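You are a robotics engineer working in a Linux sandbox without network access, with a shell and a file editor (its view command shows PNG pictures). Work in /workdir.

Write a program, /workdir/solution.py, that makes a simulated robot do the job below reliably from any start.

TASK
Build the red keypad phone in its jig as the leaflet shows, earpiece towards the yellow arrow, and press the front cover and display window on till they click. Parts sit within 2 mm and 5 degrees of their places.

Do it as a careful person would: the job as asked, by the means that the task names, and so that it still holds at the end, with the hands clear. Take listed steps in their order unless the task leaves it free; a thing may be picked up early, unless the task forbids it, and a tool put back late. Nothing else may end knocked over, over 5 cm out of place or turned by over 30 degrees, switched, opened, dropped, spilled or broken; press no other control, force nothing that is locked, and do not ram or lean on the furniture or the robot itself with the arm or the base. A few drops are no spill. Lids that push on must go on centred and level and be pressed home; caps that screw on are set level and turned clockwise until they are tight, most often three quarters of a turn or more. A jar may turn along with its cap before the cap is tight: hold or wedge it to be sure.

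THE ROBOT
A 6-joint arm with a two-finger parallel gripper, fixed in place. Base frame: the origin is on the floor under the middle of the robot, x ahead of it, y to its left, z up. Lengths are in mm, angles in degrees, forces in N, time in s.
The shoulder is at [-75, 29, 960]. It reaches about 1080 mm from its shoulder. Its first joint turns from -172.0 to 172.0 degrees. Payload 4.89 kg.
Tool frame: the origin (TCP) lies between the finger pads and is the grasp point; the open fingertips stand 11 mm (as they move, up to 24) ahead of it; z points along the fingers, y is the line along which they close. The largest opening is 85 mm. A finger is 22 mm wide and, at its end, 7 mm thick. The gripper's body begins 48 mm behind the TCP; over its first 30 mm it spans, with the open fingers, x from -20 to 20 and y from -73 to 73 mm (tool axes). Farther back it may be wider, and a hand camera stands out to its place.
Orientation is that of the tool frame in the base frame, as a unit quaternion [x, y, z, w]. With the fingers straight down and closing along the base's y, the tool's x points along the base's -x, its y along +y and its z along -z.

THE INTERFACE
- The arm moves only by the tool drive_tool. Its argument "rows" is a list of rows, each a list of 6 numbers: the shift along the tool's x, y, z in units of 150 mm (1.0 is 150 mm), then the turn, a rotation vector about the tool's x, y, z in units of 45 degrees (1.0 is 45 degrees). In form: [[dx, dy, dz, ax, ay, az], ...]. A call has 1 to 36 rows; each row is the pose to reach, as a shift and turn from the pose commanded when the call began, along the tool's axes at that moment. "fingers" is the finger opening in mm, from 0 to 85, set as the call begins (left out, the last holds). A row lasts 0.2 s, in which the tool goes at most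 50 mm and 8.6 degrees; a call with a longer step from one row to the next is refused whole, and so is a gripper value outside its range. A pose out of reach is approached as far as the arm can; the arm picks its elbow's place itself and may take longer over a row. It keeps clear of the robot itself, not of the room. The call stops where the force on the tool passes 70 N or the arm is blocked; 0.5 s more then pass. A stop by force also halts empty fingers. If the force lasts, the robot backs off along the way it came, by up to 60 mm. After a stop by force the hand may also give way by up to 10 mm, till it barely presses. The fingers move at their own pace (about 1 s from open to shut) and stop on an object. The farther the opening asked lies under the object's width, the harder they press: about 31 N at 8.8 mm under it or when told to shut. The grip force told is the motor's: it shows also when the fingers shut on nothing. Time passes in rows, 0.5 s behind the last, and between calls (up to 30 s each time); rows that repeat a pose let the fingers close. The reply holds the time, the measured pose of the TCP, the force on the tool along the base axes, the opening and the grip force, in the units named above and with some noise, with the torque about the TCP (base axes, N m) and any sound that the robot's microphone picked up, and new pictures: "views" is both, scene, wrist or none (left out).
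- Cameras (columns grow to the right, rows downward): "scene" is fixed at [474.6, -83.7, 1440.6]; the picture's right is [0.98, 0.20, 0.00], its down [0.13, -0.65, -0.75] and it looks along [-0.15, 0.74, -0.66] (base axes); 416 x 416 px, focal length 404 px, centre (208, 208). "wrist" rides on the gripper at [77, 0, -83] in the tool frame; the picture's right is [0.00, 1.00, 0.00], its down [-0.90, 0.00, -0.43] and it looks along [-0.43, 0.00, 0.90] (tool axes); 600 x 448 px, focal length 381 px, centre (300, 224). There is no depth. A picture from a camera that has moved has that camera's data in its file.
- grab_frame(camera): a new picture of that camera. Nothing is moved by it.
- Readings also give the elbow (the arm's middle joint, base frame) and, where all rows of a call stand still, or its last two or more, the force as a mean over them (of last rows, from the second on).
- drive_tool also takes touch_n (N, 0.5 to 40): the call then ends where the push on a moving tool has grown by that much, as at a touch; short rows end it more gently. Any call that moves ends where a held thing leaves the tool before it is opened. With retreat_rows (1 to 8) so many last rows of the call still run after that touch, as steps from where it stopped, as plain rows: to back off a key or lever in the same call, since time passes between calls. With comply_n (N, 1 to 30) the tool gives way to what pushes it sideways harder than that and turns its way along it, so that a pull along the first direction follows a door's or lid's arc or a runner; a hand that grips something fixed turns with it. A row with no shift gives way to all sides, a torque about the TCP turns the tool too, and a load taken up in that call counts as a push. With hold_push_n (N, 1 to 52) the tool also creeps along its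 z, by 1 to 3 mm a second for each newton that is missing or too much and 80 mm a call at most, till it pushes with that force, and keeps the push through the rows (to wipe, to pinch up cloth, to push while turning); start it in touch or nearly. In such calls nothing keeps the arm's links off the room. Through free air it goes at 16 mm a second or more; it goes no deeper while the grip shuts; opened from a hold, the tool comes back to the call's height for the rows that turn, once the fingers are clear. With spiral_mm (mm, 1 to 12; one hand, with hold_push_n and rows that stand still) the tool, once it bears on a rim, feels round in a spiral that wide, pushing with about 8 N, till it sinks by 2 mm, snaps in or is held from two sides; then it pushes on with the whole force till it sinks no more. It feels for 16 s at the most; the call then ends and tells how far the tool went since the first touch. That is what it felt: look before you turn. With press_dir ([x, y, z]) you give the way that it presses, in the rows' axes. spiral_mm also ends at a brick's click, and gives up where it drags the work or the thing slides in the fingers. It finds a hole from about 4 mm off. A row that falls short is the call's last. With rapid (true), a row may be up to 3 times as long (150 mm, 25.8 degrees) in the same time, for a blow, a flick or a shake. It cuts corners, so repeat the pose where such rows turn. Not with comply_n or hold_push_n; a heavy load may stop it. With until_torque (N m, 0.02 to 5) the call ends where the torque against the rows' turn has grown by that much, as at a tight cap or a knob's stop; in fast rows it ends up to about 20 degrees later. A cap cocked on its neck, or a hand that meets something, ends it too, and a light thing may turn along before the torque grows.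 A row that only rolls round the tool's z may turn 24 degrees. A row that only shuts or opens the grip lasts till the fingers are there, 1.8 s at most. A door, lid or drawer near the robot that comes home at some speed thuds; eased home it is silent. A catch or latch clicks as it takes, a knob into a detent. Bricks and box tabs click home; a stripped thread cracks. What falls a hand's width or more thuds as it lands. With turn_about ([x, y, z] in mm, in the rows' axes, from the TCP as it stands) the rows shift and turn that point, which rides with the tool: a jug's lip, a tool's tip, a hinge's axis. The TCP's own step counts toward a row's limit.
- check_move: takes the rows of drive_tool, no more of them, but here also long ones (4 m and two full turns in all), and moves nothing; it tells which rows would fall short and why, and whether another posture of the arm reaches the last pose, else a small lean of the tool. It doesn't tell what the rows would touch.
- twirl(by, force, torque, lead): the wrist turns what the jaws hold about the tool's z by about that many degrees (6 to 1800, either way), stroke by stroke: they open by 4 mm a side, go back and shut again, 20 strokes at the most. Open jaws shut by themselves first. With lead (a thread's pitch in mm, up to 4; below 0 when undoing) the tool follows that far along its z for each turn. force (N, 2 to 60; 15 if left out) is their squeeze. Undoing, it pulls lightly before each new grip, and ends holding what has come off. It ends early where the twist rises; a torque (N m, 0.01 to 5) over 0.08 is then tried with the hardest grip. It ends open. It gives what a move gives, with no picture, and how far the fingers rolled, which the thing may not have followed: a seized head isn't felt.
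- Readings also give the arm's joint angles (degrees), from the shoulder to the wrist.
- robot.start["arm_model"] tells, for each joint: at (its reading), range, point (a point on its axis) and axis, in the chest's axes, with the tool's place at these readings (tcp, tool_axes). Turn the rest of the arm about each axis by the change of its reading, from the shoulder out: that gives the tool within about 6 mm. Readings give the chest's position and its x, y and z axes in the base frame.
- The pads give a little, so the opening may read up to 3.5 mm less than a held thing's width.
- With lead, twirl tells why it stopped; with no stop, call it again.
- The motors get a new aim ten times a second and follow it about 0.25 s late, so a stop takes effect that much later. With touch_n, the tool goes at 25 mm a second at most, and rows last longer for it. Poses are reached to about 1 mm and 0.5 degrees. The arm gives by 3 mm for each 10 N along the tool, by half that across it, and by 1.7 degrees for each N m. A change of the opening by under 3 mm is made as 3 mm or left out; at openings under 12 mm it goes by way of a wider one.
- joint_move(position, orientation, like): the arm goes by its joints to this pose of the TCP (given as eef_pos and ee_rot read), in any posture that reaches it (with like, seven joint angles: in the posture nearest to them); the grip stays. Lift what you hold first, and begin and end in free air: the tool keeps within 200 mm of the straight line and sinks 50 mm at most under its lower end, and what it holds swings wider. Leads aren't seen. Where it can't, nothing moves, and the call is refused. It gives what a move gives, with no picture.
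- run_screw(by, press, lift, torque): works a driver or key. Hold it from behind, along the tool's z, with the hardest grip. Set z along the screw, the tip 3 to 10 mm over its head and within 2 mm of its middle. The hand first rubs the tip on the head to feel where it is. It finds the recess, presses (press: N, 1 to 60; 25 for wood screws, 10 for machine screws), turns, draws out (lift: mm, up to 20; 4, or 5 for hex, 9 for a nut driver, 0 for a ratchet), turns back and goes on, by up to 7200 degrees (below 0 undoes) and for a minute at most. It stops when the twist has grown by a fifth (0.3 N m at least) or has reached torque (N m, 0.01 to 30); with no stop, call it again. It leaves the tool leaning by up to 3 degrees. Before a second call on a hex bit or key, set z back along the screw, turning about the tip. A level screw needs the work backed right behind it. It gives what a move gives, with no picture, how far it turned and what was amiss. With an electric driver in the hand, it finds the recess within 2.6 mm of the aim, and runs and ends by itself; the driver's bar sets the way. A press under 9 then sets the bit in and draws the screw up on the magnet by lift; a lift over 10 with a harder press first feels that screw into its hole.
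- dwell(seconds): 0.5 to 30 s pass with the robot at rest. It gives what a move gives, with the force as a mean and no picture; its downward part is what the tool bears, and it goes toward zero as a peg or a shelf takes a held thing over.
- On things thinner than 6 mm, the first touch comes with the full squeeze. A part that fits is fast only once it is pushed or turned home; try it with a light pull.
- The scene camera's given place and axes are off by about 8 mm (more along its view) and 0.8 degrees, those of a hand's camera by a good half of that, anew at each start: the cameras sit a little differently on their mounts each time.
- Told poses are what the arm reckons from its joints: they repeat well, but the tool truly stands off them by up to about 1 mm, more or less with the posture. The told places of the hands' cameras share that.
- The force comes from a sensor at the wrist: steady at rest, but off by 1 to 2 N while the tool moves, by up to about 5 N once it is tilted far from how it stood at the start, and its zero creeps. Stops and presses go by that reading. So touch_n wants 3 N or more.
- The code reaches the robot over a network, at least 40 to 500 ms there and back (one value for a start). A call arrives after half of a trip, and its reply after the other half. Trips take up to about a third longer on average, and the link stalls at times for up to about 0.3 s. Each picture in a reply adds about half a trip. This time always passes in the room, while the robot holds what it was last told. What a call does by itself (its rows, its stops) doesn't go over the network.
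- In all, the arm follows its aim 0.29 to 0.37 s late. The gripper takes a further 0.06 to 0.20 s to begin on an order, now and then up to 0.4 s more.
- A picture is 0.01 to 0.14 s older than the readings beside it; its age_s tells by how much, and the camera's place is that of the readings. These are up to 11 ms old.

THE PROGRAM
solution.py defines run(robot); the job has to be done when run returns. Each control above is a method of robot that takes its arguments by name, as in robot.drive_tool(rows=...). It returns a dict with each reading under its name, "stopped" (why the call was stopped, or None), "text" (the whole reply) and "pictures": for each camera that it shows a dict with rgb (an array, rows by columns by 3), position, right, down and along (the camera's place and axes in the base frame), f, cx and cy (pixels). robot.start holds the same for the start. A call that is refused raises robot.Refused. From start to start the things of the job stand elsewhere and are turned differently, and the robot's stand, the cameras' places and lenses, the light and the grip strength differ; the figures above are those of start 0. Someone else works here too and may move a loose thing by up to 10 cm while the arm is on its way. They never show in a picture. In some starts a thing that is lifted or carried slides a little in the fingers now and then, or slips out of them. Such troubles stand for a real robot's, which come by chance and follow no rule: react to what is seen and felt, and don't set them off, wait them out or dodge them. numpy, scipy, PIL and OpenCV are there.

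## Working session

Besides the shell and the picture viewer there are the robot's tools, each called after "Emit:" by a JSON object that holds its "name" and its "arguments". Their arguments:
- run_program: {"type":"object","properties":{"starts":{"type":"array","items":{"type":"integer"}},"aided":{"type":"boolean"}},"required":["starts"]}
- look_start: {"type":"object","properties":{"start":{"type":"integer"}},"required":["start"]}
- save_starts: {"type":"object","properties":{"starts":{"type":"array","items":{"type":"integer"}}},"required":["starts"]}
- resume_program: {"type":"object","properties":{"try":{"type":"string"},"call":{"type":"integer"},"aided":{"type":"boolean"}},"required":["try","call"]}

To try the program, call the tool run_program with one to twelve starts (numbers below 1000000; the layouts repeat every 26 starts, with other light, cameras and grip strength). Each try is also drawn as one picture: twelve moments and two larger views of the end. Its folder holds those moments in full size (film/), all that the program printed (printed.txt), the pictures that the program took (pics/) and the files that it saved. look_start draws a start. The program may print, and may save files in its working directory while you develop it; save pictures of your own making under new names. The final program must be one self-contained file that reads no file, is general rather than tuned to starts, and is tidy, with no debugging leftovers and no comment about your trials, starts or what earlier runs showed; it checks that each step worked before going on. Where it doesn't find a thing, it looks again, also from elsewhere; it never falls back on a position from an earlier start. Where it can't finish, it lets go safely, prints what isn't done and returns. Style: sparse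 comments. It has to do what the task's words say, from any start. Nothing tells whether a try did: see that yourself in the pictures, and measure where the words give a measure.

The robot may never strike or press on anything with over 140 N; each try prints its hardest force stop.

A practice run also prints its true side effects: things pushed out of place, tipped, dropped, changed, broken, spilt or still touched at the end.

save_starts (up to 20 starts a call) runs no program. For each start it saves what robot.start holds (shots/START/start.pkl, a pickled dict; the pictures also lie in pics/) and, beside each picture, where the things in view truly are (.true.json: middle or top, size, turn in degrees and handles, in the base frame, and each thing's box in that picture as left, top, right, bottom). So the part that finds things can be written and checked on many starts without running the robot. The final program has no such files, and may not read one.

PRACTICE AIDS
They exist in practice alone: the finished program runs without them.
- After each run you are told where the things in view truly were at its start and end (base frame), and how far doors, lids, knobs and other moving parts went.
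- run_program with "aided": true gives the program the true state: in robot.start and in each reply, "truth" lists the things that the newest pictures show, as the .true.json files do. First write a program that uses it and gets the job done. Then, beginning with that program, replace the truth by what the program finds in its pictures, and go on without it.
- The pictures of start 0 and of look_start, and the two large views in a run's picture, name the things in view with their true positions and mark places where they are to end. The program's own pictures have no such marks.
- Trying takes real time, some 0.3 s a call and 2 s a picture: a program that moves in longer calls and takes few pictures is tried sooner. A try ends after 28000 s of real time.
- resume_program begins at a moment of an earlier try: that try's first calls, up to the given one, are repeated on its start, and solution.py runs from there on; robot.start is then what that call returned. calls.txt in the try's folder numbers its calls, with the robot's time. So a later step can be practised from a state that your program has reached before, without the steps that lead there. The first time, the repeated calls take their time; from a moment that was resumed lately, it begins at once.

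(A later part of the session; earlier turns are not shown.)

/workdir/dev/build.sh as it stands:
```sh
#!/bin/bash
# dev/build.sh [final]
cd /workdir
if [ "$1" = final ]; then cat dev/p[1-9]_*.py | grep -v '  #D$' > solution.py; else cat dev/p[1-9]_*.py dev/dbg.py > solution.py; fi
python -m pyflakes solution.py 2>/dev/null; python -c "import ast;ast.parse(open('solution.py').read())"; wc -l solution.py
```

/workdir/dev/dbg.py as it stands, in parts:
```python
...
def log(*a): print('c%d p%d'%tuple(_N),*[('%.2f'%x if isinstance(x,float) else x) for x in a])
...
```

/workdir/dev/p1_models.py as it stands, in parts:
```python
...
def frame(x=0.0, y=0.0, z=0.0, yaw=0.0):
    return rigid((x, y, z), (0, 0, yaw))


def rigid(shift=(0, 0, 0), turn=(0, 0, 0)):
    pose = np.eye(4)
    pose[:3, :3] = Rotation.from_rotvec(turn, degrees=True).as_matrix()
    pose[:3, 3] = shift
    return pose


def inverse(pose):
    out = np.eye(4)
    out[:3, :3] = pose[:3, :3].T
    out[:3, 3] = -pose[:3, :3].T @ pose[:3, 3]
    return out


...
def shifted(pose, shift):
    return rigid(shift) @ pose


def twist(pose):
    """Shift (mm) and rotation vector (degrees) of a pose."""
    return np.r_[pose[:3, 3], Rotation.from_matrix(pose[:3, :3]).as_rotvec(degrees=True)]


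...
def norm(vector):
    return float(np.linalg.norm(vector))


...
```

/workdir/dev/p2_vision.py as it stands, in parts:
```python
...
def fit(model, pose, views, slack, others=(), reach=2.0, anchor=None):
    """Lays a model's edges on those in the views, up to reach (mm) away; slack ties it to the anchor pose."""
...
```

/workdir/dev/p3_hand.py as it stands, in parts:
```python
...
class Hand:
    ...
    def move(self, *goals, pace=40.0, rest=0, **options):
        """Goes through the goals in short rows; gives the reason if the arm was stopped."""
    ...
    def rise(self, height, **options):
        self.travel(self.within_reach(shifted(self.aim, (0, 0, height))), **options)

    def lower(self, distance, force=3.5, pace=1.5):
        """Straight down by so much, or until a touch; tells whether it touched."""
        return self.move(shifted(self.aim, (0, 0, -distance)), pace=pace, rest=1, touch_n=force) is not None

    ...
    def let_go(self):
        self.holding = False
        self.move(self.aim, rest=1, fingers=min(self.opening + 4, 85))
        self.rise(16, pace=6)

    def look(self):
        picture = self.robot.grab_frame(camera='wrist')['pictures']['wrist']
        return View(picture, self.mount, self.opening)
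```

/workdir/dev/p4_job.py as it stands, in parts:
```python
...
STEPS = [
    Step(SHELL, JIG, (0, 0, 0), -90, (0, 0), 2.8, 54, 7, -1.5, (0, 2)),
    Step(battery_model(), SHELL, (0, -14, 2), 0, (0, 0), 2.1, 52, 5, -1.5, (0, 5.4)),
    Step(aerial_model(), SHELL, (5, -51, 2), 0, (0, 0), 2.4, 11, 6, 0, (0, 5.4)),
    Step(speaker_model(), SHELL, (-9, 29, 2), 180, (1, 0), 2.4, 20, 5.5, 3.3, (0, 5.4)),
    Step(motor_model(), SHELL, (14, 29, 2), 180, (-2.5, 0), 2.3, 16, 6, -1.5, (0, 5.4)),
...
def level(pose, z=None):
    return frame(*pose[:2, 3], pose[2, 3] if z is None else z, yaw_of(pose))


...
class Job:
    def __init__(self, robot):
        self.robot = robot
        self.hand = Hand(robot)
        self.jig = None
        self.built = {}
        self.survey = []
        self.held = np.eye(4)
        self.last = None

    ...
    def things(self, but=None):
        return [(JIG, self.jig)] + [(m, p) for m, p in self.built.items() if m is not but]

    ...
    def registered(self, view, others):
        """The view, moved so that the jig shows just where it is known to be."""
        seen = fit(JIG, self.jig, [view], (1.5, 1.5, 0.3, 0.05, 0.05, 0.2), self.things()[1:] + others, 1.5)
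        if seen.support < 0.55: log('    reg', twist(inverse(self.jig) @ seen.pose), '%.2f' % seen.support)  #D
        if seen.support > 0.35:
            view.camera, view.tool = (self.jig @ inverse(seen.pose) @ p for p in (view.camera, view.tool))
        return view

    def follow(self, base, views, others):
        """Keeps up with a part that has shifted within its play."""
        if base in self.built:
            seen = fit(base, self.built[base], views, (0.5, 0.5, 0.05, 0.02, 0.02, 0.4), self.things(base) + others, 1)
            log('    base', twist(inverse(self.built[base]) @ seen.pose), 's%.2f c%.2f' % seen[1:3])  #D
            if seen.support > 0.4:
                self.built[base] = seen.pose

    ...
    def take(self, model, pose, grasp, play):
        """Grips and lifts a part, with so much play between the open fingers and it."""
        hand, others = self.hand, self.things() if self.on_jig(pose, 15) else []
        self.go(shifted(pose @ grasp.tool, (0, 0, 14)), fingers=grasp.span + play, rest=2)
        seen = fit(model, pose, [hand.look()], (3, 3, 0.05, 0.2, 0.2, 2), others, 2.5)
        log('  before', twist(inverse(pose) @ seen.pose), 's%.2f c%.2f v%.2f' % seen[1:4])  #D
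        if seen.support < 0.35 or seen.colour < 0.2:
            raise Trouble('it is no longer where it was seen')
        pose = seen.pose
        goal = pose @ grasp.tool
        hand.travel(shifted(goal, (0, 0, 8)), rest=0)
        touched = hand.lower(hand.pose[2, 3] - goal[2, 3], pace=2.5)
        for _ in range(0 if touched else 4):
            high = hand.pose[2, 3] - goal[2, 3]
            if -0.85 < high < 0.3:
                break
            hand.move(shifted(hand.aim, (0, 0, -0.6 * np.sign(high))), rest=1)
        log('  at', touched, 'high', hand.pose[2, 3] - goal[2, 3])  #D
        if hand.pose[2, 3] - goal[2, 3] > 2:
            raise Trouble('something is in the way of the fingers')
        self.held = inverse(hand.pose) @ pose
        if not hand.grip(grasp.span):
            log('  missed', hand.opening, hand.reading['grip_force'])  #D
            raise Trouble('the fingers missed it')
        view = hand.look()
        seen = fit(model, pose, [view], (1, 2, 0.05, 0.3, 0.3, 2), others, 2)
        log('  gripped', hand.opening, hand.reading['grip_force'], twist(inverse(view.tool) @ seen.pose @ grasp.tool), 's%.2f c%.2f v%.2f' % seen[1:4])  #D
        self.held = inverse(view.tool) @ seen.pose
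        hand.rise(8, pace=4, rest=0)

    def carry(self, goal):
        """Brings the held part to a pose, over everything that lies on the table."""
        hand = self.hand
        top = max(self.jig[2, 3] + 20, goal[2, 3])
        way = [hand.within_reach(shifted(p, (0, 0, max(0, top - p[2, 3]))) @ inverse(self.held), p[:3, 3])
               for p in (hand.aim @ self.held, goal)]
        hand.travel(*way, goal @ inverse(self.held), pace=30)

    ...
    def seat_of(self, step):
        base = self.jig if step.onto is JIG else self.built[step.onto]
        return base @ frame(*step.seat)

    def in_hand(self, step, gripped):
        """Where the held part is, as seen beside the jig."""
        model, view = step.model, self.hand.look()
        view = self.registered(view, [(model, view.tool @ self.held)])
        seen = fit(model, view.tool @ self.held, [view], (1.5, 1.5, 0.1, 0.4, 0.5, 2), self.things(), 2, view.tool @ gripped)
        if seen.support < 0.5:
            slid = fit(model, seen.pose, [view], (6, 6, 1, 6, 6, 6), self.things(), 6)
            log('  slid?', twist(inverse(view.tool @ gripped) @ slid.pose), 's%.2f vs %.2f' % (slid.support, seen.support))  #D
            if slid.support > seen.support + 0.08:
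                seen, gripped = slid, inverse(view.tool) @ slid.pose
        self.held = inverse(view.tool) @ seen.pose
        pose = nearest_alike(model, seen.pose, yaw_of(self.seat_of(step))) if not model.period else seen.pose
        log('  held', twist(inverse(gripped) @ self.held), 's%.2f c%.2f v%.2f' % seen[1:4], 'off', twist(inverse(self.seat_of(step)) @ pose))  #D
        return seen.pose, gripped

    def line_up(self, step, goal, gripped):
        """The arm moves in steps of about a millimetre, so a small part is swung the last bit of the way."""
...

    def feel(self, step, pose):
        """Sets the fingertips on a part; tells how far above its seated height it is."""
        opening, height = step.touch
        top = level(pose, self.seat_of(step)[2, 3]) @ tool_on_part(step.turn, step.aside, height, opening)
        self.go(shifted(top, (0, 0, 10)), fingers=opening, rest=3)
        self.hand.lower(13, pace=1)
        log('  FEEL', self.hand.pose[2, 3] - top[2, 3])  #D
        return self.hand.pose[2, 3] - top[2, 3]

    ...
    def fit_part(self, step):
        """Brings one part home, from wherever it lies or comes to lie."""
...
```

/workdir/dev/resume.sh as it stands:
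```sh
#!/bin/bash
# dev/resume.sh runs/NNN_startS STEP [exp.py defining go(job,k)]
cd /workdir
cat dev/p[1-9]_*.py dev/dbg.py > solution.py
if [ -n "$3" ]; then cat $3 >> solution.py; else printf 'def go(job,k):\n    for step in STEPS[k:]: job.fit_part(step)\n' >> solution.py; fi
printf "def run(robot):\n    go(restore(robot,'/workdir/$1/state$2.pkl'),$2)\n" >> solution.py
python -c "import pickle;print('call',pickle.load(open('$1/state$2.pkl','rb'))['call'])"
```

View /workdir/runs/013_start0/film.png

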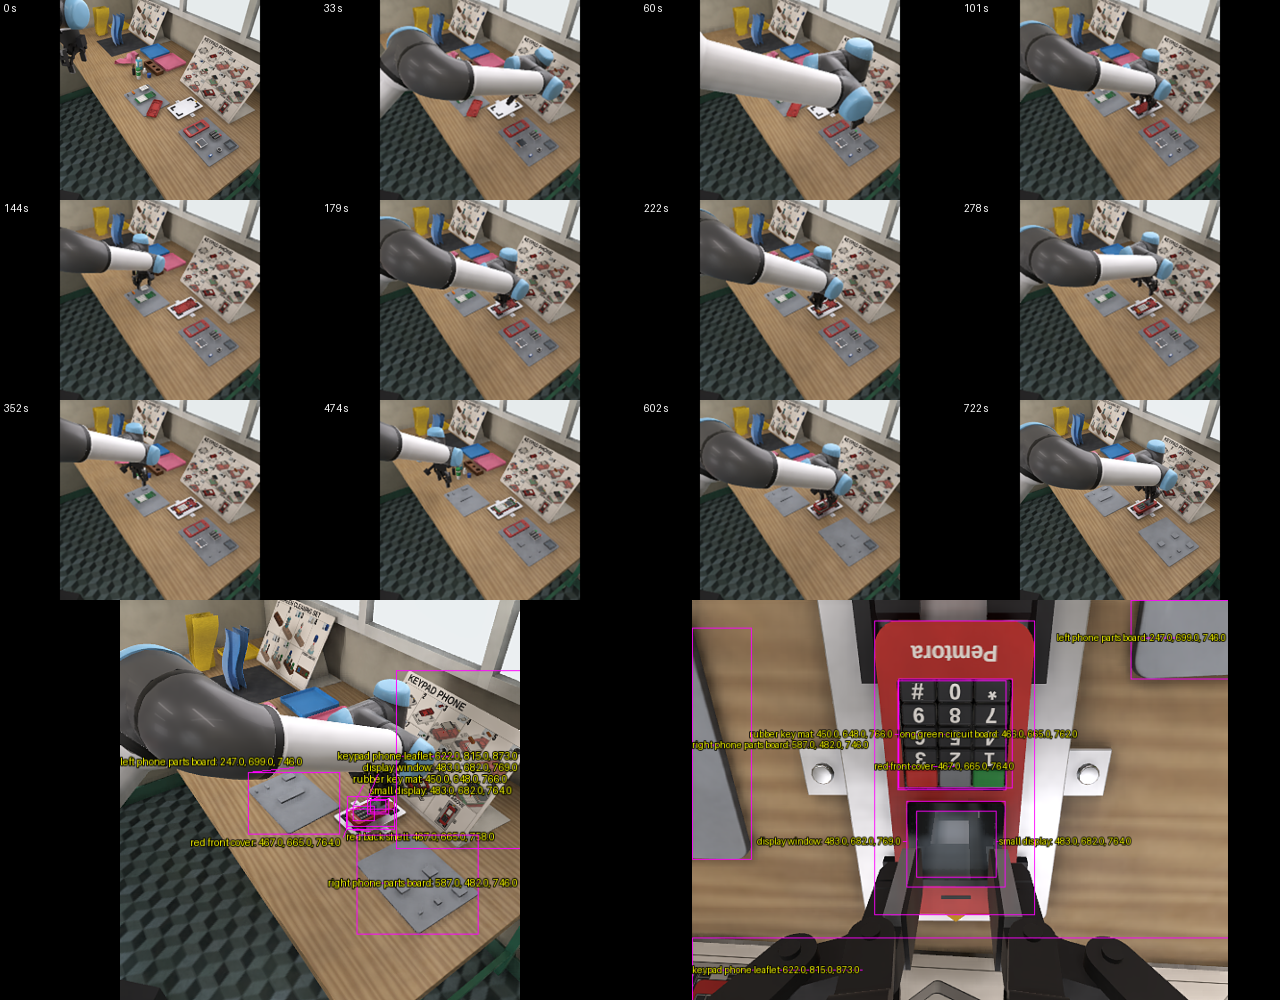

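```bash
cd /workdir && cat runs/013_start0/printed.txt | cut -c1-200 | head -30; tail -5 runs/013_start0/printed.txt; python - <<'E'
import json,glob
for s in range(26):
    f=glob.glob(f'shots/{s}/**/*scene*.true.json',recursive=True)[0]
    th=json.load(open(f))['things']
    print(s,[(x['name'].split()[-1][:5],int(x.get('yaw'))) for x in th])
E
```

```text
c0 p0 == front cover
c0 p0   hits [(0.64, [141.0, -42.0, -12.0]), (0.63, [143.0, -45.0, -7.0]), (0.48, [141.0, -50.0, -7.0]), (0.46, [142.0, -44.0, -12.0]), (0.46, [-81.0, -140.0, -12.0])]
c4 p2     twin 0.49 0.49 0.29
c4 p2   inspect [ 533.46  531.54  743.79 |  0.02  0.24  -47.06] s0.66 c0.76 v1.00 q0.49 [141.82 -46.02  -7.  ]
c6 p3   before [-0.09 -0.01  0.   -0.03  0.02 -0.01] s0.66 c0.74 v1.00
c8 p3   at False high -0.75
c10 p4   gripped 53.90 17.20 [ 0.37 -0.05 -0.46 -0.03 -0.09  0.05] s0.62 c0.74 v0.89
c13 p5   held [-0.   -0.01  0.06 -0.01 -0.13 -0.  ] s0.62 c0.75 v0.89 off [ 0.03  0.01 14.36 -0.19 -0.3  -0.21]
c15 p6   held [ 0.01 -0.04  0.11 -0.   -0.19 -0.04] s0.65 c0.76 v0.87 off [-0.15  0.16  8.12  0.1   0.05 -0.24]
c16 p6   down False [-0.24  0.16  0.93  0.23  0.05 -0.16] [0.0, -0.1, 4.1]
c17 p7   held [ 0.01 -0.04  0.08 -0.    0.09 -0.05] s0.62 c0.77 v0.89 off [-0.24  0.59  0.95  0.12  0.29 -0.24]
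c23 p9     base [-0.01  0.4  -0.    0.    0.   -0.13] s0.58 c0.96
c23 p9     twin 0.51 0.51 0.27
c23 p9   inspect [ 466.22  665.03  759.95 | -0.11  0.14  -45.08] s0.68 c0.76 v1.00 q0.51 [-0.29  0.33  9.06]
c23 p9   CHECK [-0.2   0.13  1.12 -0.06  0.14  0.06]
c25 p9   FEEL 1.05
c26 p9   press 0.85 [0.1, -0.1, 4.2] []
c27 p9   press 0.55 [-0.3, -0.6, 7.7] []
c28 p9   press 0.85 [-0.5, -1.2, 11.7] []
c29 p9   press 0.65 [0.7, 0.1, 15.1] []
c30 p9    SOUND ['heard: snap']
c30 p9   press -0.15 [0.0, -1.8, 17.3] ['heard: snap']
c31 p9   press -0.25 [-0.1, -2.3, 19.1] []
c32 p9   stop: stopped in row 4: the held thing left the tool; the commanded pose is now the measured one [ 466.90  665.10  790.40 | -0.15  0.06 -135.23] [0.4, 0.1, 0.0]
c33 p9 == display window
c33 p9   hits [(0.73, [295.0, 9.0, 0.0]), (0.43, [222.0, -5.0, 0.0]), (0.36, [141.0, -69.0, 0.0]), (0.31, [217.0, -94.0, 0.0]), (0.27, [140.0, -70.0, 0.0])]
c37 p11     twin 0.36 0.36 0.26
c37 p11   inspect [ 681.12  461.88  751.11 |  0.01  0.55  -47.04] s0.57 c0.64 v1.00 q0.36 [295.29   9.66   0.52]
c39 p12   before [ 0.38 -0.01  0.02  0.11  0.06  0.03] s0.56 c0.98 v1.00
c41 p12   at False high -0.59
c71 p22   press 0.70 [-0.2, -1.4, 13.5] []
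c72 p22   press 0.40 [-2.6, -3.1, 17.6] []
c73 p22    SOUND ['heard: snap']
c73 p22   press -0.30 [-3.3, -3.8, 19.7] ['heard: snap']
c74 p22   press -0.40 [-4.1, -4.6, 23.7] []
0 [('shell', 174), ('batte', -42), ('louds', -47), ('block', -42), ('motor', -47), ('board', -42), ('displ', -47), ('earpi', -42), ('mat', -47), ('cover', -47), ('windo', -47), ('board', -42)]
1 [('shell', -48), ('batte', -59), ('louds', -59), ('block', -59), ('motor', -59), ('board', -59), ('displ', -59), ('earpi', -59), ('mat', -59), ('cover', -59), ('windo', -59), ('board', -59)]
2 [('shell', 163), ('batte', -31), ('louds', -28), ('block', -31), ('motor', -28), ('board', -31), ('displ', -28), ('mat', -28), ('cover', -28), ('windo', -28), ('board', -28)]
3 [('shell', -11), ('batte', -48), ('louds', -42), ('block', -48), ('motor', -42), ('board', -48), ('displ', -42), ('earpi', -48), ('mat', -42), ('cover', -42), ('windo', -42), ('tube', -45), ('board', -48)]
4 [('shell', -70), ('batte', -44), ('block', -44), ('board', -44), ('displ', -25), ('mat', -25), ('cover', -25), ('windo', -25)]
5 [('shell', 82), ('batte', -45), ('louds', -31), ('block', -45), ('motor', -31), ('board', -45), ('displ', -31), ('mat', -31), ('cover', -31), ('windo', -31)]
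6 [('shell', 5), ('batte', -40), ('louds', -45), ('block', -40), ('motor', -45), ('board', -40), ('displ', -45), ('earpi', -40), ('mat', -45), ('cover', -45), ('windo', -45), ('board', -45)]
7 [('shell', -64), ('batte', -41), ('louds', -59), ('block', -41), ('motor', -59), ('board', -41), ('displ', -59), ('earpi', -41), ('mat', -59), ('cover', -59), ('windo', -59), ('board', -59)]
8 [('shell', 137), ('batte', -48), ('louds', -48), ('motor', -48), ('board', -48), ('displ', -48), ('mat', -48), ('cover', -30), ('windo', -48)]
9 [('shell', 58), ('batte', -32), ('louds', -64), ('block', -32), ('motor', -64), ('board', -32), ('displ', -64), ('mat', -64), ('cover', -64), ('windo', -64), ('board', -64)]
10 [('shell', -31), ('batte', -34), ('louds', -45), ('block', -34), ('motor', -45), ('board', -34), ('displ', -45), ('earpi', -34), ('mat', -45), ('cover', 145), ('windo', -45), ('board', -45)]
11 [('shell', -75), ('batte', -47), ('louds', -54), ('block', -47), ('motor', -54), ('board', -47), ('displ', -54), ('earpi', -47), ('mat', -54), ('cover', -54), ('windo', -54), ('board', -54)]
12 [('shell', 61), ('batte', -29), ('louds', -43), ('block', -29), ('motor', -43), ('board', -29), ('displ', -43), ('earpi', -29), ('mat', -43), ('cover', -43), ('windo', -43), ('board', -29)]
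13 [('shell', 128), ('batte', -35), ('louds', -60), ('block', -35), ('motor', -60), ('board', -35), ('displ', -60), ('earpi', -35), ('mat', -60), ('cover', -60), ('windo', -60), ('board', -60)]
14 [('shell', -137), ('batte', -43), ('louds', -27), ('motor', -27), ('board', -43), ('displ', -27), ('mat', -27), ('cover', -27), ('windo', -27)]
15 [('shell', -74), ('batte', -57), ('louds', -15), ('block', -57), ('motor', -15), ('board', -57), ('displ', -15), ('earpi', -57), ('mat', -15), ('cover', -15), ('windo', -15), ('board', -15)]
16 [('shell', 36), ('batte', -48), ('louds', -46), ('block', -48), ('board', -48), ('displ', -46), ('earpi', -48), ('mat', -46), ('cover', -46), ('windo', -46)]
17 [('shell', 21), ('batte', -30), ('louds', -33), ('block', -30), ('motor', -33), ('board', -30), ('displ', -33), ('mat', -33), ('cover', -33), ('windo', -33), ('board', -33)]
18 [('shell', -125), ('batte', -43), ('louds', -42), ('block', -43), ('motor', -42), ('board', -43), ('displ', -42), ('mat', -42), ('cover', -42), ('windo', -42)]
19 [('shell', 52), ('batte', -43), ('louds', -73), ('block', -43), ('motor', -73), ('board', -43), ('displ', -73), ('earpi', -43), ('mat', -73), ('cover', -73), ('windo', -73), ('tube', -45)]
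20 [('shell', -46), ('batte', -46), ('louds', -79), ('block', -46), ('motor', -79), ('board', -46), ('displ', -79), ('mat', -79), ('cover', -79), ('windo', -79)]
21 [('shell', 163), ('batte', -39), ('louds', -70), ('block', -39), ('motor', -70), ('board', -39), ('displ', -70), ('earpi', -39), ('mat', -70), ('cover', -70), ('windo', -70), ('board', -70)]
22 [('shell', 129), ('batte', -38), ('louds', -44), ('block', -38), ('motor', -44), ('board', -38), ('displ', -44), ('mat', -44), ('cover', 130), ('windo', -44)]
23 [('shell', 140), ('batte', -27), ('louds', -49), ('block', -27), ('motor', -49), ('board', -27), ('displ', -49), ('earpi', -27), ('mat', -49), ('cover', -49), ('windo', -49), ('board', -49)]
24 [('shell', -53), ('batte', -43), ('louds', -55), ('block', -43), ('motor', -55), ('board', -43), ('displ', -55), ('earpi', -43), ('mat', -55), ('cover', -55), ('windo', -55), ('board', -55)]
25 [('shell', 128), ('batte', -61), ('louds', -69), ('block', -61), ('board', -61), ('displ', -69), ('earpi', -61), ('mat', -69), ('cover', 114), ('windo', -69)]
```

```bash
cd /workdir
cat > dev/x2.py <<'E'
OFF={'battery':(1.1,0),'aerial block':(0,1.1),'loudspeaker':(-1.1,0),'shaker motor':(1.1,0),'circuit board':(0,1.1),'display':(-1.1,0),'earpiece':(0,-1.1),'key mat':(1.1,0),'front cover':(0,1.2),'display window':(1.2,0)}
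_put=Job.put_in
def put(self,step):
    if step.model.name not in OFF: return _put(self,step)
    o=OFF.pop(step.model.name)
    hand, seat, gripped = self.hand, self.seat_of(step), self.held
    self.carry(shifted(seat@frame(*o), (0, 0, step.hover + 7)))
    gripped = self.line_up(step, shifted(seat@frame(*o), (0, 0, step.hover)), gripped)
    touched = hand.lower((hand.pose @ self.held)[2, 3] - seat[2, 3] - step.release, 7 if step.span > 53 else 3.5, 1)
    log('  down', touched, twist(inverse(seat) @ hand.pose @ self.held), hand.reading['ft_force'])
    pose, gripped = self.in_hand(step, gripped)
    self.last = level(pose, seat[2, 3])
    hand.let_go()
Job.put_in=put
def go(job,k):
    for step in STEPS[k:]: job.fit_part(step)
E
dev/resume.sh runs/012_start0 1 dev/x2.py
```

```text
call 55
```

Emit:
{"name": "resume_program", "arguments": {"try": "012_start0", "call": 55}}

```text
start 0: the program ran to its end; ended at 791 s after 347 calls; force stops 0; side effects: none; picture: runs/014_start0/film.png
truly, at the start (base frame, mm): red back shell middle [310.0, 631.0, 751.0], turned 174.0 degrees; small white battery middle [214.0, 782.0, 755.0], turned -42.0 degrees; round loudspeaker middle [634.0, 424.0, 755.0], turned -47.0 degrees; orange aerial block middle [164.0, 727.0, 755.0], turned -42.0 degrees; blue shaker motor middle [598.0, 390.0, 755.0], turned -47.0 degrees; long green circuit board middle [241.0, 703.0, 754.0], turned -42.0 degrees; small display middle [559.0, 447.0, 754.0], turned -47.0 degrees; silver earpiece middle [140.0, 701.0, 754.0], turned -42.0 degrees; rubber key mat middle [619.0, 503.0, 756.0], turned -47.0 degrees; red front cover middle [534.0, 532.0, 749.0], turned -47.0 degrees; display window middle [681.0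, 462.0, 754.0], turned -47.0 degrees; left phone parts board middle [247.0, 699.0, 746.0], turned -42.0 degrees
truly, at the end (base frame, mm): red back shell middle [467.0, 665.0, 758.0], turned -45.0 degrees; long green circuit board middle [467.0, 665.0, 762.0], turned -45.0 degrees; small display middle [484.0, 682.0, 764.0], turned -45.0 degrees; rubber key mat middle [451.0, 649.0, 766.0], turned -45.0 degrees; red front cover middle [467.0, 665.0, 764.0], turned -45.0 degrees; display window middle [483.0, 682.0, 769.0], turned -46.0 degrees; keypad phone leaflet middle [622.0, 815.0, 873.0], turned -49.0 degrees; right phone parts board middle [587.0, 482.0, 746.0], turned -47.0 degrees; left phone parts board middle [247.0, 699.0, 746.0], turned -42.0 degrees
9, -3.4, 17.5] []
c296 p102    SOUND ['heard: snap']
c296 p102   press -1.54 [-1.0, -2.8, 17.4] ['heard: snap']
c297 p102   press -1.54 [-1.4, -3.6, 20.9] []
c298 p102   stop: stopped in row 4: the held thing left the tool; the commanded pose is now the measured one [ 467.00  665.20  790.60 |  0.02  0.26 -135.33] [0.2, 0.2, -0.1]
c299 p102 == display window
c299 p102   hits [(0.73, [295.0, 9.0, 0.0]), (0.43, [222.0, -5.0, 0.0]), (0.36, [141.0, -69.0, 0.0]), (0.31, [217.0, -94.0, 0.0]), (0.27, [140.0, -70.0, 0.0])]
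c303 p104     twin 0.40 0.40 0.33
c303 p104   inspect [ 681.22  461.86  750.57 |  0.31  0.83  -47.06] s0.54 c0.87 v1.00 q0.40 [295.38   9.72  -0.02]
c305 p105   before [ 0.02  0.26  0.03  0.21 -0.04  0.17] s0.56 c1.00 v1.00
c308 p105   at False high -0.38
c310 p106   gripped 40.00 17.90 [-0.23 -0.19 -0.45 -0.39 -0.36  0.09] s0.60 c0.99 v0.87
c313 p107   held [-0.02 -0.02 -0.02 -0.04  0.34  0.08] s0.65 c0.83 v0.87 off [ 1.17 -0.72 11.64 -0.09  0.42 -0.1 ]
c315 p108   held [-0.02 -0.02 -0.02 -0.04  0.27  0.11] s0.60 c0.91 v0.87 off [ 1.    0.9   4.73  0.06 -0.35  0.46]
c317 p109   held [-0.01 -0.01 -0.    0.02  0.34  0.06] s0.60 c0.86 v0.87 off [ 1.19 -0.49  4.8   0.39  0.12 -0.08]
c319 p110   held [-0.02 -0.01 -0.   -0.02  0.32  0.08] s0.58 c0.93 v0.87 off [ 1.22 -0.36  4.89  1.49 -0.04 -0.08]
c320 p110   down True [ 1.56  0.22  2.43  1.43  0.02 -0.02] [0.4, -1.2, 2.1]
c321 p111   held [-0.02 -0.04 -0.   -0.08  0.33  0.13] s0.61 c0.85 v0.87 off [1.68 0.42 2.77 1.38 0.03 0.  ]
c327 p113     base [-0.79 -0.77  0.02 -0.    0.    0.55] s0.68 c0.72
c327 p113     twin 0.47 0.47 0.31
c327 p113   inspect [ 484.90  680.10  767.80 | -0.10 -0.33  -44.66] s0.65 c0.73 v1.00 q0.47 [ 2.17 24.19 16.93]
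c327 p113   CHECK [ 2.73  0.34  1.95 -0.09 -0.33  0.11]
c329 p113   FEEL 1.91
c331 p113   nudged 1.29 [0.3, -1.3, 4.5]
c336 p115     base [ 0.18 -0.1   0.03  0.    0.   -0.18] s0.64 c0.71
c336 p115     twin 0.39 0.39 0.28
c336 p115   inspect [ 482.99  681.89  767.62 | -0.27 -0.24  -46.34] s0.63 c0.62 v1.00 q0.39 [-0.45 24.1  16.75]
c336 p115   CHECK [-0.14  0.36  1.75 -0.27 -0.23 -1.4 ]
c338 p115   FEEL 1.69
c339 p115   press 1.49 [-0.1, -0.3, 4.6] []
c340 p115   press 1.19 [-0.8, -1.4, 8.5] []
c341 p115   press 0.99 [-1.9, -2.4, 12.5] []
c342 p115   press 0.89 [-2.1, -2.5, 14.4] []
c343 p115   press 0.69 [-3.0, -3.0, 17.8] []
c344 p115    SOUND ['heard: snap']
c344 p115   press -1.11 [-1.0, -2.9, 19.8] ['heard: snap']
c345 p115   press -0.31 [-1.6, -3.7, 22.9] []
```

```bash
cd /workdir && grep -vE "hits|twin|before|  at " runs/014_start0/printed.txt | cut -c1-170 | awk '/held/{h=$0;next} {if(h!="" && $3!="down")print h; h=""; print}' | head -150
```

```text
c0 p0 == battery
c4 p2   inspect [ 213.78  782.22  750.50 | -0.15 -0.03  -42.54] s0.61 c0.95 v1.00 q0.46 [-261.32  -96.21   -0.73]
c11 p4   gripped 51.90 17.40 [ 0.57  0.06  0.1  -0.1  -0.13  0.17] s0.76 c0.87 v0.87
c17 p6   down True [ 0.56 -0.51  1.21  0.09  0.41 -0.19] [-0.1, 0.9, -0.2]
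c18 p7   held [-0.12  0.   -0.03 -0.06  0.24  0.01] s0.77 c0.85 v0.87 off [ 0.3  -0.23  1.41  0.24  0.36 -0.3 ]
c24 p9     base [ 0.01  0.07 -0.1  -0.03 -0.   -0.04] s0.65 c0.64
c24 p9   inspect [ 457.03  654.32  752.93 | -0.45 -0.06  -45.49] s0.75 c0.96 v1.00 q0.56 [  0.84 -13.74   2.03]
c24 p9   CHECK [ 0.31  0.1   0.14 -0.42 -0.06 -0.28]
c26 p9   FEEL -0.27
c27 p9 == aerial block
c31 p11   inspect [ 163.39  726.30  751.25 |  1.43  0.20  137.39] s0.64 c0.76 v1.00 q0.48 [-257.15 -171.37   -0.04]
c37 p13   gripped 10.80 18.30 [ 0.08 -0.09 -0.11 -0.1   0.2   0.33] s0.60 c0.13 v0.76
c51 p19   down True [ 0.72  0.65  3.62 -0.09 -0.32  0.01] [0.0, -0.4, 1.3]
c52 p20   held [-0.01 -0.    0.02 -0.05  0.21 -0.2 ] s0.59 c0.24 v0.74 off [ 0.42  0.73  3.65 -0.11 -0.36 -0.11]
c58 p22     base [-0.58 -0.43 -0.02 -0.01 -0.   -0.01] s0.65 c0.60
c58 p22   inspect [ 433.57  625.82  752.95 |  5.61  0.37  -44.86] s0.75 c0.56 v1.00 q0.42 [  4.53 -50.47   2.02]
c58 p22   CHECK [-0.4   0.8   0.15  5.64  0.39  0.34]
c60 p22   FEEL 0.02
c61 p22 == loudspeaker
c66 p24   inspect [ 633.87  423.94  750.31 | -1.32  0.11   -0.00] s0.71 c0.97 v1.00 q0.54 [288.92 -50.6   -0.34]
c72 p26   gripped 19.60 18.00 [-0.15 -0.17  0.44 -0.1  -0.14  0.14] s0.69 c0.76 v1.00
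c78 p28   down False [-1.3  -0.16  3.38  0.2  -0.37  0.05] [0.2, -0.1, 0.3]
c79 p29   held [ 0.06  0.03  0.04 -0.07 -0.46  0.  ] s0.60 c0.73 v1.00 off [-1.02 -0.1   3.37  0.17 -0.35  0.  ]
c85 p31     base [ 0.13 -0.21  0.11 -0.01  0.01  0.02] s0.64 c0.55
c85 p31   inspect [ 480.20  690.85  753.09 | -0.45  0.05  -45.20] s0.84 c0.99 v1.00 q0.63 [-8.76 28.44  2.21]
c85 p31   CHECK [ 0.16 -0.07  0.24 -0.4   0.05  0.  ]
c87 p31   FEEL -0.23
c88 p31 == shaker motor
c92 p33   inspect [ 597.40  389.94  751.00 |  0.01 -0.61  -46.87] s0.64 c0.81 v1.00 q0.48 [ 287.35 -100.44    0.31]
c99 p35   gripped 16.10 18.00 [ 0.35 -0.15 -0.35 -0.14  0.12  1.02] s0.56 c0.68 v0.81
c102 p36   held [-0.09  0.03 -0.   -0.03 -0.15  0.18] s0.57 c0.39 v0.81 off [ 0.79 -0.79 12.91 -0.14 -0.29  0.39]
c104 p37   slid? [ 0.24 -0.21  0.48 -2.48 -5.52 -1.69] s0.61 vs 0.50
c107 p38   down True [ 0.33 -0.19  2.05 -0.48 -1.5  -0.26] [-0.3, -0.3, 0.2]
c108 p39   held [-0.14 -0.01 -0.01 -0.03  0.18  0.51] s0.59 c0.31 v0.81 off [ 0.56 -0.1   2.26 -0.48 -1.43 -0.18]
c114 p41     base [ 0.2   0.09 -0.03 -0.01 -0.   -0.19] s0.62 c0.54
c114 p41   inspect [ 496.64  674.44  752.68 | -0.70 -0.77  -43.53] s0.78 c0.79 v1.00 q0.58 [14.47 28.55  1.83]
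c114 p41   CHECK [ 0.09 -0.01 -0.13 -0.63 -0.78  1.86]
c116 p41   FEEL -0.09
c117 p41 == circuit board
c121 p43   inspect [ 240.88  703.21  750.72 | -0.03 -0.05  -42.68] s0.62 c0.78 v0.99 q0.46 [-186.16 -132.65   -0.47]
c127 p45   gripped 48.00 17.40 [-0.52 -0.05 -0.23 -0.17 -0.24 -0.02] s0.68 c0.70 v0.94
c133 p47   down True [ 0.21  1.12  2.42 -0.06 -0.45  0.06] [0.0, 0.0, 0.2]
c134 p48   held [-0.03 -0.06  0.09 -0.03  0.13  0.01] s0.67 c0.63 v0.94 off [ 0.22  1.28  2.42  0.01 -0.28  0.15]
c140 p50     base [ 0.03  0.62 -0.01 -0.01 -0.   -0.05] s0.65 c0.74
c140 p50   inspect [ 466.76  665.04  758.99 | -0.11  0.03  -45.22] s0.68 c0.73 v0.99 q0.49 [0.08 0.71 8.1 ]
c140 p50   CHECK [-0.22  0.48  0.16 -0.04  0.04  0.22]
c142 p50   FEEL -0.11
c143 p50 == display
c147 p52   inspect [ 558.01  446.49  750.97 | -0.11  0.21  -47.02] s0.69 c0.90 v1.00 q0.51 [219.46 -88.53   0.23]
c153 p54   gripped 38.10 16.80 [ 0.38  0.05 -0.01  0.18  0.13  0.06] s0.75 c0.85 v0.85
c159 p56   down True [-1.21  0.06  2.17  0.19  0.01 -0.12] [-0.2, 0.0, -0.2]
c160 p57   held [ 0.01 -0.04  0.04  0.03  0.11 -0.01] s0.72 c0.82 v0.85 off [-1.18  0.14  2.32  0.17  0.15 -0.02]
c166 p59     base [-0.05  0.15  0.11 -0.01  0.    0.07] s0.68 c0.78
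c166 p59   inspect [ 483.67  681.90  760.64 |  0.10  0.09  -44.97] s0.76 c0.88 v1.00 q0.57 [ 0.04 24.59  9.77]
c166 p59   CHECK [0.03 0.22 0.2  0.11 0.09 0.18]
c168 p59   FEEL -0.32
c169 p59 == earpiece
c173 p61   inspect [ 139.90  700.95  750.54 |  1.34  0.48  137.14] s0.69 c0.98 v1.00 q0.52 [-255.71 -205.9    -0.78]
c181 p63   gripped 16.10 17.10 [ 0.26 -0.14 -0.85  0.02 -0.23  0.24] s0.68 c0.98 v0.91
c189 p66   down True [-0.12 -0.31  2.54  0.99  0.63 -0.4 ] [0.2, 0.2, 0.9]
c190 p67   held [-0.01  0.1   0.    0.14  0.   -0.24] s0.71 c0.90 v0.91 off [ 0.01 -0.6   2.79  0.98  0.61  0.14]
c196 p69     base [ 0.25  0.28  0.09 -0.01 -0.   -0.07] s0.68 c0.87
c196 p69   inspect [ 505.57  701.06  760.67 |  1.36 -1.23  -45.74] s0.79 c0.98 v1.00 q0.59 [ 1.88 53.63  9.82]
c196 p69   CHECK [-0.52  0.09  0.15  1.37 -1.23 -0.5 ]
c198 p69   FEEL -0.40
c199 p69 == key mat
c203 p71   inspect [ 618.63  503.45  750.88 | -0.44 -0.38  -47.06] s0.54 c0.96 v0.90 q0.40 [221.76  -5.38   0.2 ]
c210 p73   gripped 38.70 7.90 [ 0.24  0.49 -0.4   0.25 -0.1  -0.19] s0.55 c0.85 v0.81
c218 p76   down True [ 1.38 -0.1   1.96 -0.48 -0.01  0.22] [0.0, 0.0, 1.0]
c219 p77   held [ 0.08  0.09 -0.06  0.42 -0.24 -0.06] s0.58 c0.86 v0.82 off [ 1.26  0.25  2.25 -0.18 -0.09  0.18]
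c225 p79     base [ 0.03 -0.38  0.01  0.01 -0.    0.06] s0.59 c0.44
c225 p79   inspect [ 451.91  647.46  761.90 | -0.78 -3.75  -45.48] s0.55 c0.94 v0.90 q0.41 [  2.09 -22.21  11.  ]
c225 p79   CHECK [ 1.78  0.52  1.36 -0.79 -3.74 -0.34]
c232 p81   gripped 39.20 7.00 [ 0.43 -0.03 -0.11 -0.33 -0.38 -0.71] s0.56 c0.89 v0.86
c238 p83   down True [-0.23 -0.13  1.09 -0.05  0.18 -0.03] [-0.4, 0.3, 0.4]
c239 p84   held [ 0.19  0.47 -0.01  0.04  0.99 -0.84] s0.58 c0.89 v0.84 off [-0.13  0.41  1.33  0.02  1.05 -0.73]
c245 p86     base [ 0.67 -0.11  0.    0.01 -0.    0.01] s0.60 c0.41
c245 p86   inspect [ 450.08  648.47  761.93 | -1.73  3.07  -45.81] s0.55 c0.96 v0.90 q0.41 [  0.09 -22.8   11.02]
c245 p86   CHECK [-0.9   0.05  1.39 -1.72  3.08 -0.61]
c251 p88   gripped 38.70 6.70 [ 0.61  0.07  0.04  0.22 -0.39  0.41] s0.54 c0.89 v0.81
c257 p90   down False [-0.   -0.12  0.22 -0.08 -0.09  0.2 ] [0.5, -0.1, 2.9]
c258 p91   held [ 0.02 -0.07  0.03  0.28  0.15  0.43] s0.57 c0.89 v0.81 off [0.09 0.02 0.51 0.11 0.03 0.27]
c264 p93     base [ 0.04  0.01 -0.01  0.   -0.   -0.05] s0.59 c0.41
c264 p93   inspect [ 451.01  648.06  761.14 |  0.31  0.27  -44.90] s0.55 c0.94 v0.90 q0.41 [  1.03 -22.43  10.23]
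c264 p93   CHECK [0.03 0.41 0.61 0.3  0.28 0.31]
c264 p93 == front cover
c268 p95   inspect [ 533.29  531.50  743.75 | -0.00  0.23  -47.05] s0.60 c0.77 v1.00 q0.45 [141.73 -46.17  -7.04]
c275 p97   gripped 53.90 17.70 [ 0.25 -0.   -0.22  0.02  0.05  0.03] s0.62 c0.74 v0.93
c281 p99   down False [ 0.02  0.7   1.17  0.05 -0.23  0.32] [-1.2, -1.5, 6.2]
c282 p100   held [ 0.03  0.   -0.02  0.03  0.01 -0.02] s0.64 c0.78 v0.93 off [ 0.1   0.93  0.96 -0.13 -0.25  0.22]
c288 p102     base [ 0.22  0.39 -0.    0.    0.    0.45] s0.53 c0.88
c288 p102   inspect [ 467.29  665.08  759.91 | -0.18  0.07  -45.31] s0.66 c0.75 v1.00 q0.50 [0.43 1.12 9.02]
c288 p102   CHECK [-0.09  0.49  1.08 -0.12  0.07 -0.33]
c290 p102   FEEL 1.06
c291 p102   press 0.86 [-0.1, -0.1, 3.9] []
c292 p102   press 0.66 [-0.8, -1.2, 7.9] []
c293 p102   press 0.76 [-1.9, -2.2, 11.6] []
c294 p102   press 0.56 [-2.2, -2.7, 13.7] []
c295 p102   press 0.36 [-2.9, -3.4, 17.5] []
c296 p102    SOUND ['heard: snap']
c296 p102   press -1.54 [-1.0, -2.8, 17.4] ['heard: snap']
c297 p102   press -1.54 [-1.4, -3.6, 20.9] []
c298 p102   stop: stopped in row 4: the held thing left the tool; the commanded pose is now the measured one [ 467.00  665.20  790.60 |  0.02  0.26 -135.33] [0.2, 0.2, -0
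c299 p102 == display window
c303 p104   inspect [ 681.22  461.86  750.57 |  0.31  0.83  -47.06] s0.54 c0.87 v1.00 q0.40 [295.38   9.72  -0.02]
c310 p106   gripped 40.00 17.90 [-0.23 -0.19 -0.45 -0.39 -0.36  0.09] s0.60 c0.99 v0.87
c320 p110   down True [ 1.56  0.22  2.43  1.43  0.02 -0.02] [0.4, -1.2, 2.1]
c321 p111   held [-0.02 -0.04 -0.   -0.08  0.33  0.13] s0.61 c0.85 v0.87 off [1.68 0.42 2.77 1.38 0.03 0.  ]
c327 p113     base [-0.79 -0.77  0.02 -0.    0.    0.55] s0.68 c0.72
c327 p113   inspect [ 484.90  680.10  767.80 | -0.10 -0.33  -44.66] s0.65 c0.73 v1.00 q0.47 [ 2.17 24.19 16.93]
c327 p113   CHECK [ 2.73  0.34  1.95 -0.09 -0.33  0.11]
c329 p113   FEEL 1.91
c331 p113   nudged 1.29 [0.3, -1.3, 4.5]
c336 p115     base [ 0.18 -0.1   0.03  0.    0.   -0.18] s0.64 c0.71
c336 p115   inspect [ 482.99  681.89  767.62 | -0.27 -0.24  -46.34] s0.63 c0.62 v1.00 q0.39 [-0.45 24.1  16.75]
c336 p115   CHECK [-0.14  0.36  1.75 -0.27 -0.23 -1.4 ]
c338 p115   FEEL 1.69
c339 p115   press 1.49 [-0.1, -0.3, 4.6] []
c340 p115   press 1.19 [-0.8, -1.4, 8.5] []
c341 p115   press 0.99 [-1.9, -2.4, 12.5] []
c342 p115   press 0.89 [-2.1, -2.5, 14.4] []
c343 p115   press 0.69 [-3.0, -3.0, 17.8] []
c344 p115    SOUND ['heard: snap']
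c344 p115   press -1.11 [-1.0, -2.9, 19.8] ['heard: snap']
c345 p115   press -0.31 [-1.6, -3.7, 22.9] []
```

```bash
cd /workdir
python - <<'E'
s=open('/workdir/dev/p4_job.py').read()
a=s.index("    def in_hand(self"); b=s.index("    def feel(self")
s=s[:a]+'''    def in_hand(self, step):
        """Where the held part is, as seen beside the jig, in the axes of its seat."""
        model, view = step.model, self.hand.look()
        view = self.registered(view, [(model, view.tool @ self.held)])
        seen = fit(model, view.tool @ self.held, [view], (1.5, 1.5, 0.1, 0.4, 0.5, 2), self.things(), 2.5)
        if seen.support < self.clearness - 0.1:
            slid = fit(model, seen.pose, [view], (6, 6, 1, 4, 8, 4), self.things(), 7)
            log('  slid?', twist(inverse(view.tool @ self.held) @ slid.pose), 's%.2f vs %.2f' % (slid.support, seen.support))  #D
            if slid.support > seen.support + 0.1:
                seen = slid
        moved = twist(inverse(view.tool @ self.held) @ seen.pose)
        if norm(moved[:3]) > 0.5 or norm(moved[3:]) * model.size.max() > 60:
            log('  SLID', moved)  #D
            self.held = inverse(view.tool) @ seen.pose
        self.follow(step.onto, [view], [(model, seen.pose)])
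        log('  held', moved, 's%.2f c%.2f v%.2f' % seen[1:4], 'off', twist(inverse(self.seat_of(step)) @ seen.pose))  #D
        return inverse(self.seat_of(step)) @ seen.pose

    def line_up(self, step):
        """Steers the held part over its seat; the arm itself moves in steps of about a millimetre."""
        hand = self.hand
        for attempt in range(6):
            pose = self.in_hand(step)
            error = twist(inverse(pose) @ frame(z=step.hover))
            miss = np.hypot(norm(error[:2]), np.radians(error[5]) * step.model.size.max() / 4)
            if miss < 0.4 + 0.08 * attempt and abs(error[2]) < 1.5:
                return
            error *= 1.0 if norm(error[:3]) > 1.5 else 0.6
            hand.move(hand.aim @ self.held @ rigid(error[:3], error[3:]) @ inverse(self.held), pace=5, rest=1)

    def put_in(self, step):
        hand = self.hand
        self.carry(shifted(self.seat_of(step), (0, 0, step.hover + 7)))
        for again in (True, True, False):
            self.line_up(step)
            height = (hand.pose @ self.held)[2, 3] - self.seat_of(step)[2, 3]
            hand.lower(height - step.release, 7 if step.span > 53 else 3.5, 1)
            log('  down', hand.reading['ft_force'])  #D
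            pose = self.in_hand(step)
            if not again or pose[2, 3] < 1.25 or np.abs(pose[:2, 3]).max() < (0.8 if step.touch else 0.2):
                break
            hand.rise(max(step.hover - pose[2, 3], 2), pace=3)
        self.last = self.seat_of(step) @ level(pose, 0)
        hand.let_go()

'''+s[b:]
s=s.replace("""        self.held = inverse(view.tool) @ seen.pose
        hand.rise(8""","""        self.held, self.clearness = inverse(view.tool) @ seen.pose, seen.support
        hand.rise(8""")
s=s.replace("""        self.held = np.eye(4)
""","""        self.held, self.clearness = np.eye(4), 0.0
""")
s=s.replace("""'s%.2f c%.2f' % seen[1:3])  #D
            if seen.support > 0.4:""","""'s%.2f c%.2f v%.2f' % seen[1:4])  #D
            if seen.support > 0.45 and seen.seen > 0.15:""")
open('/workdir/dev/p4_job.py','w').write(s)
E
dev/build.sh
```

```text
1255 solution.py
```

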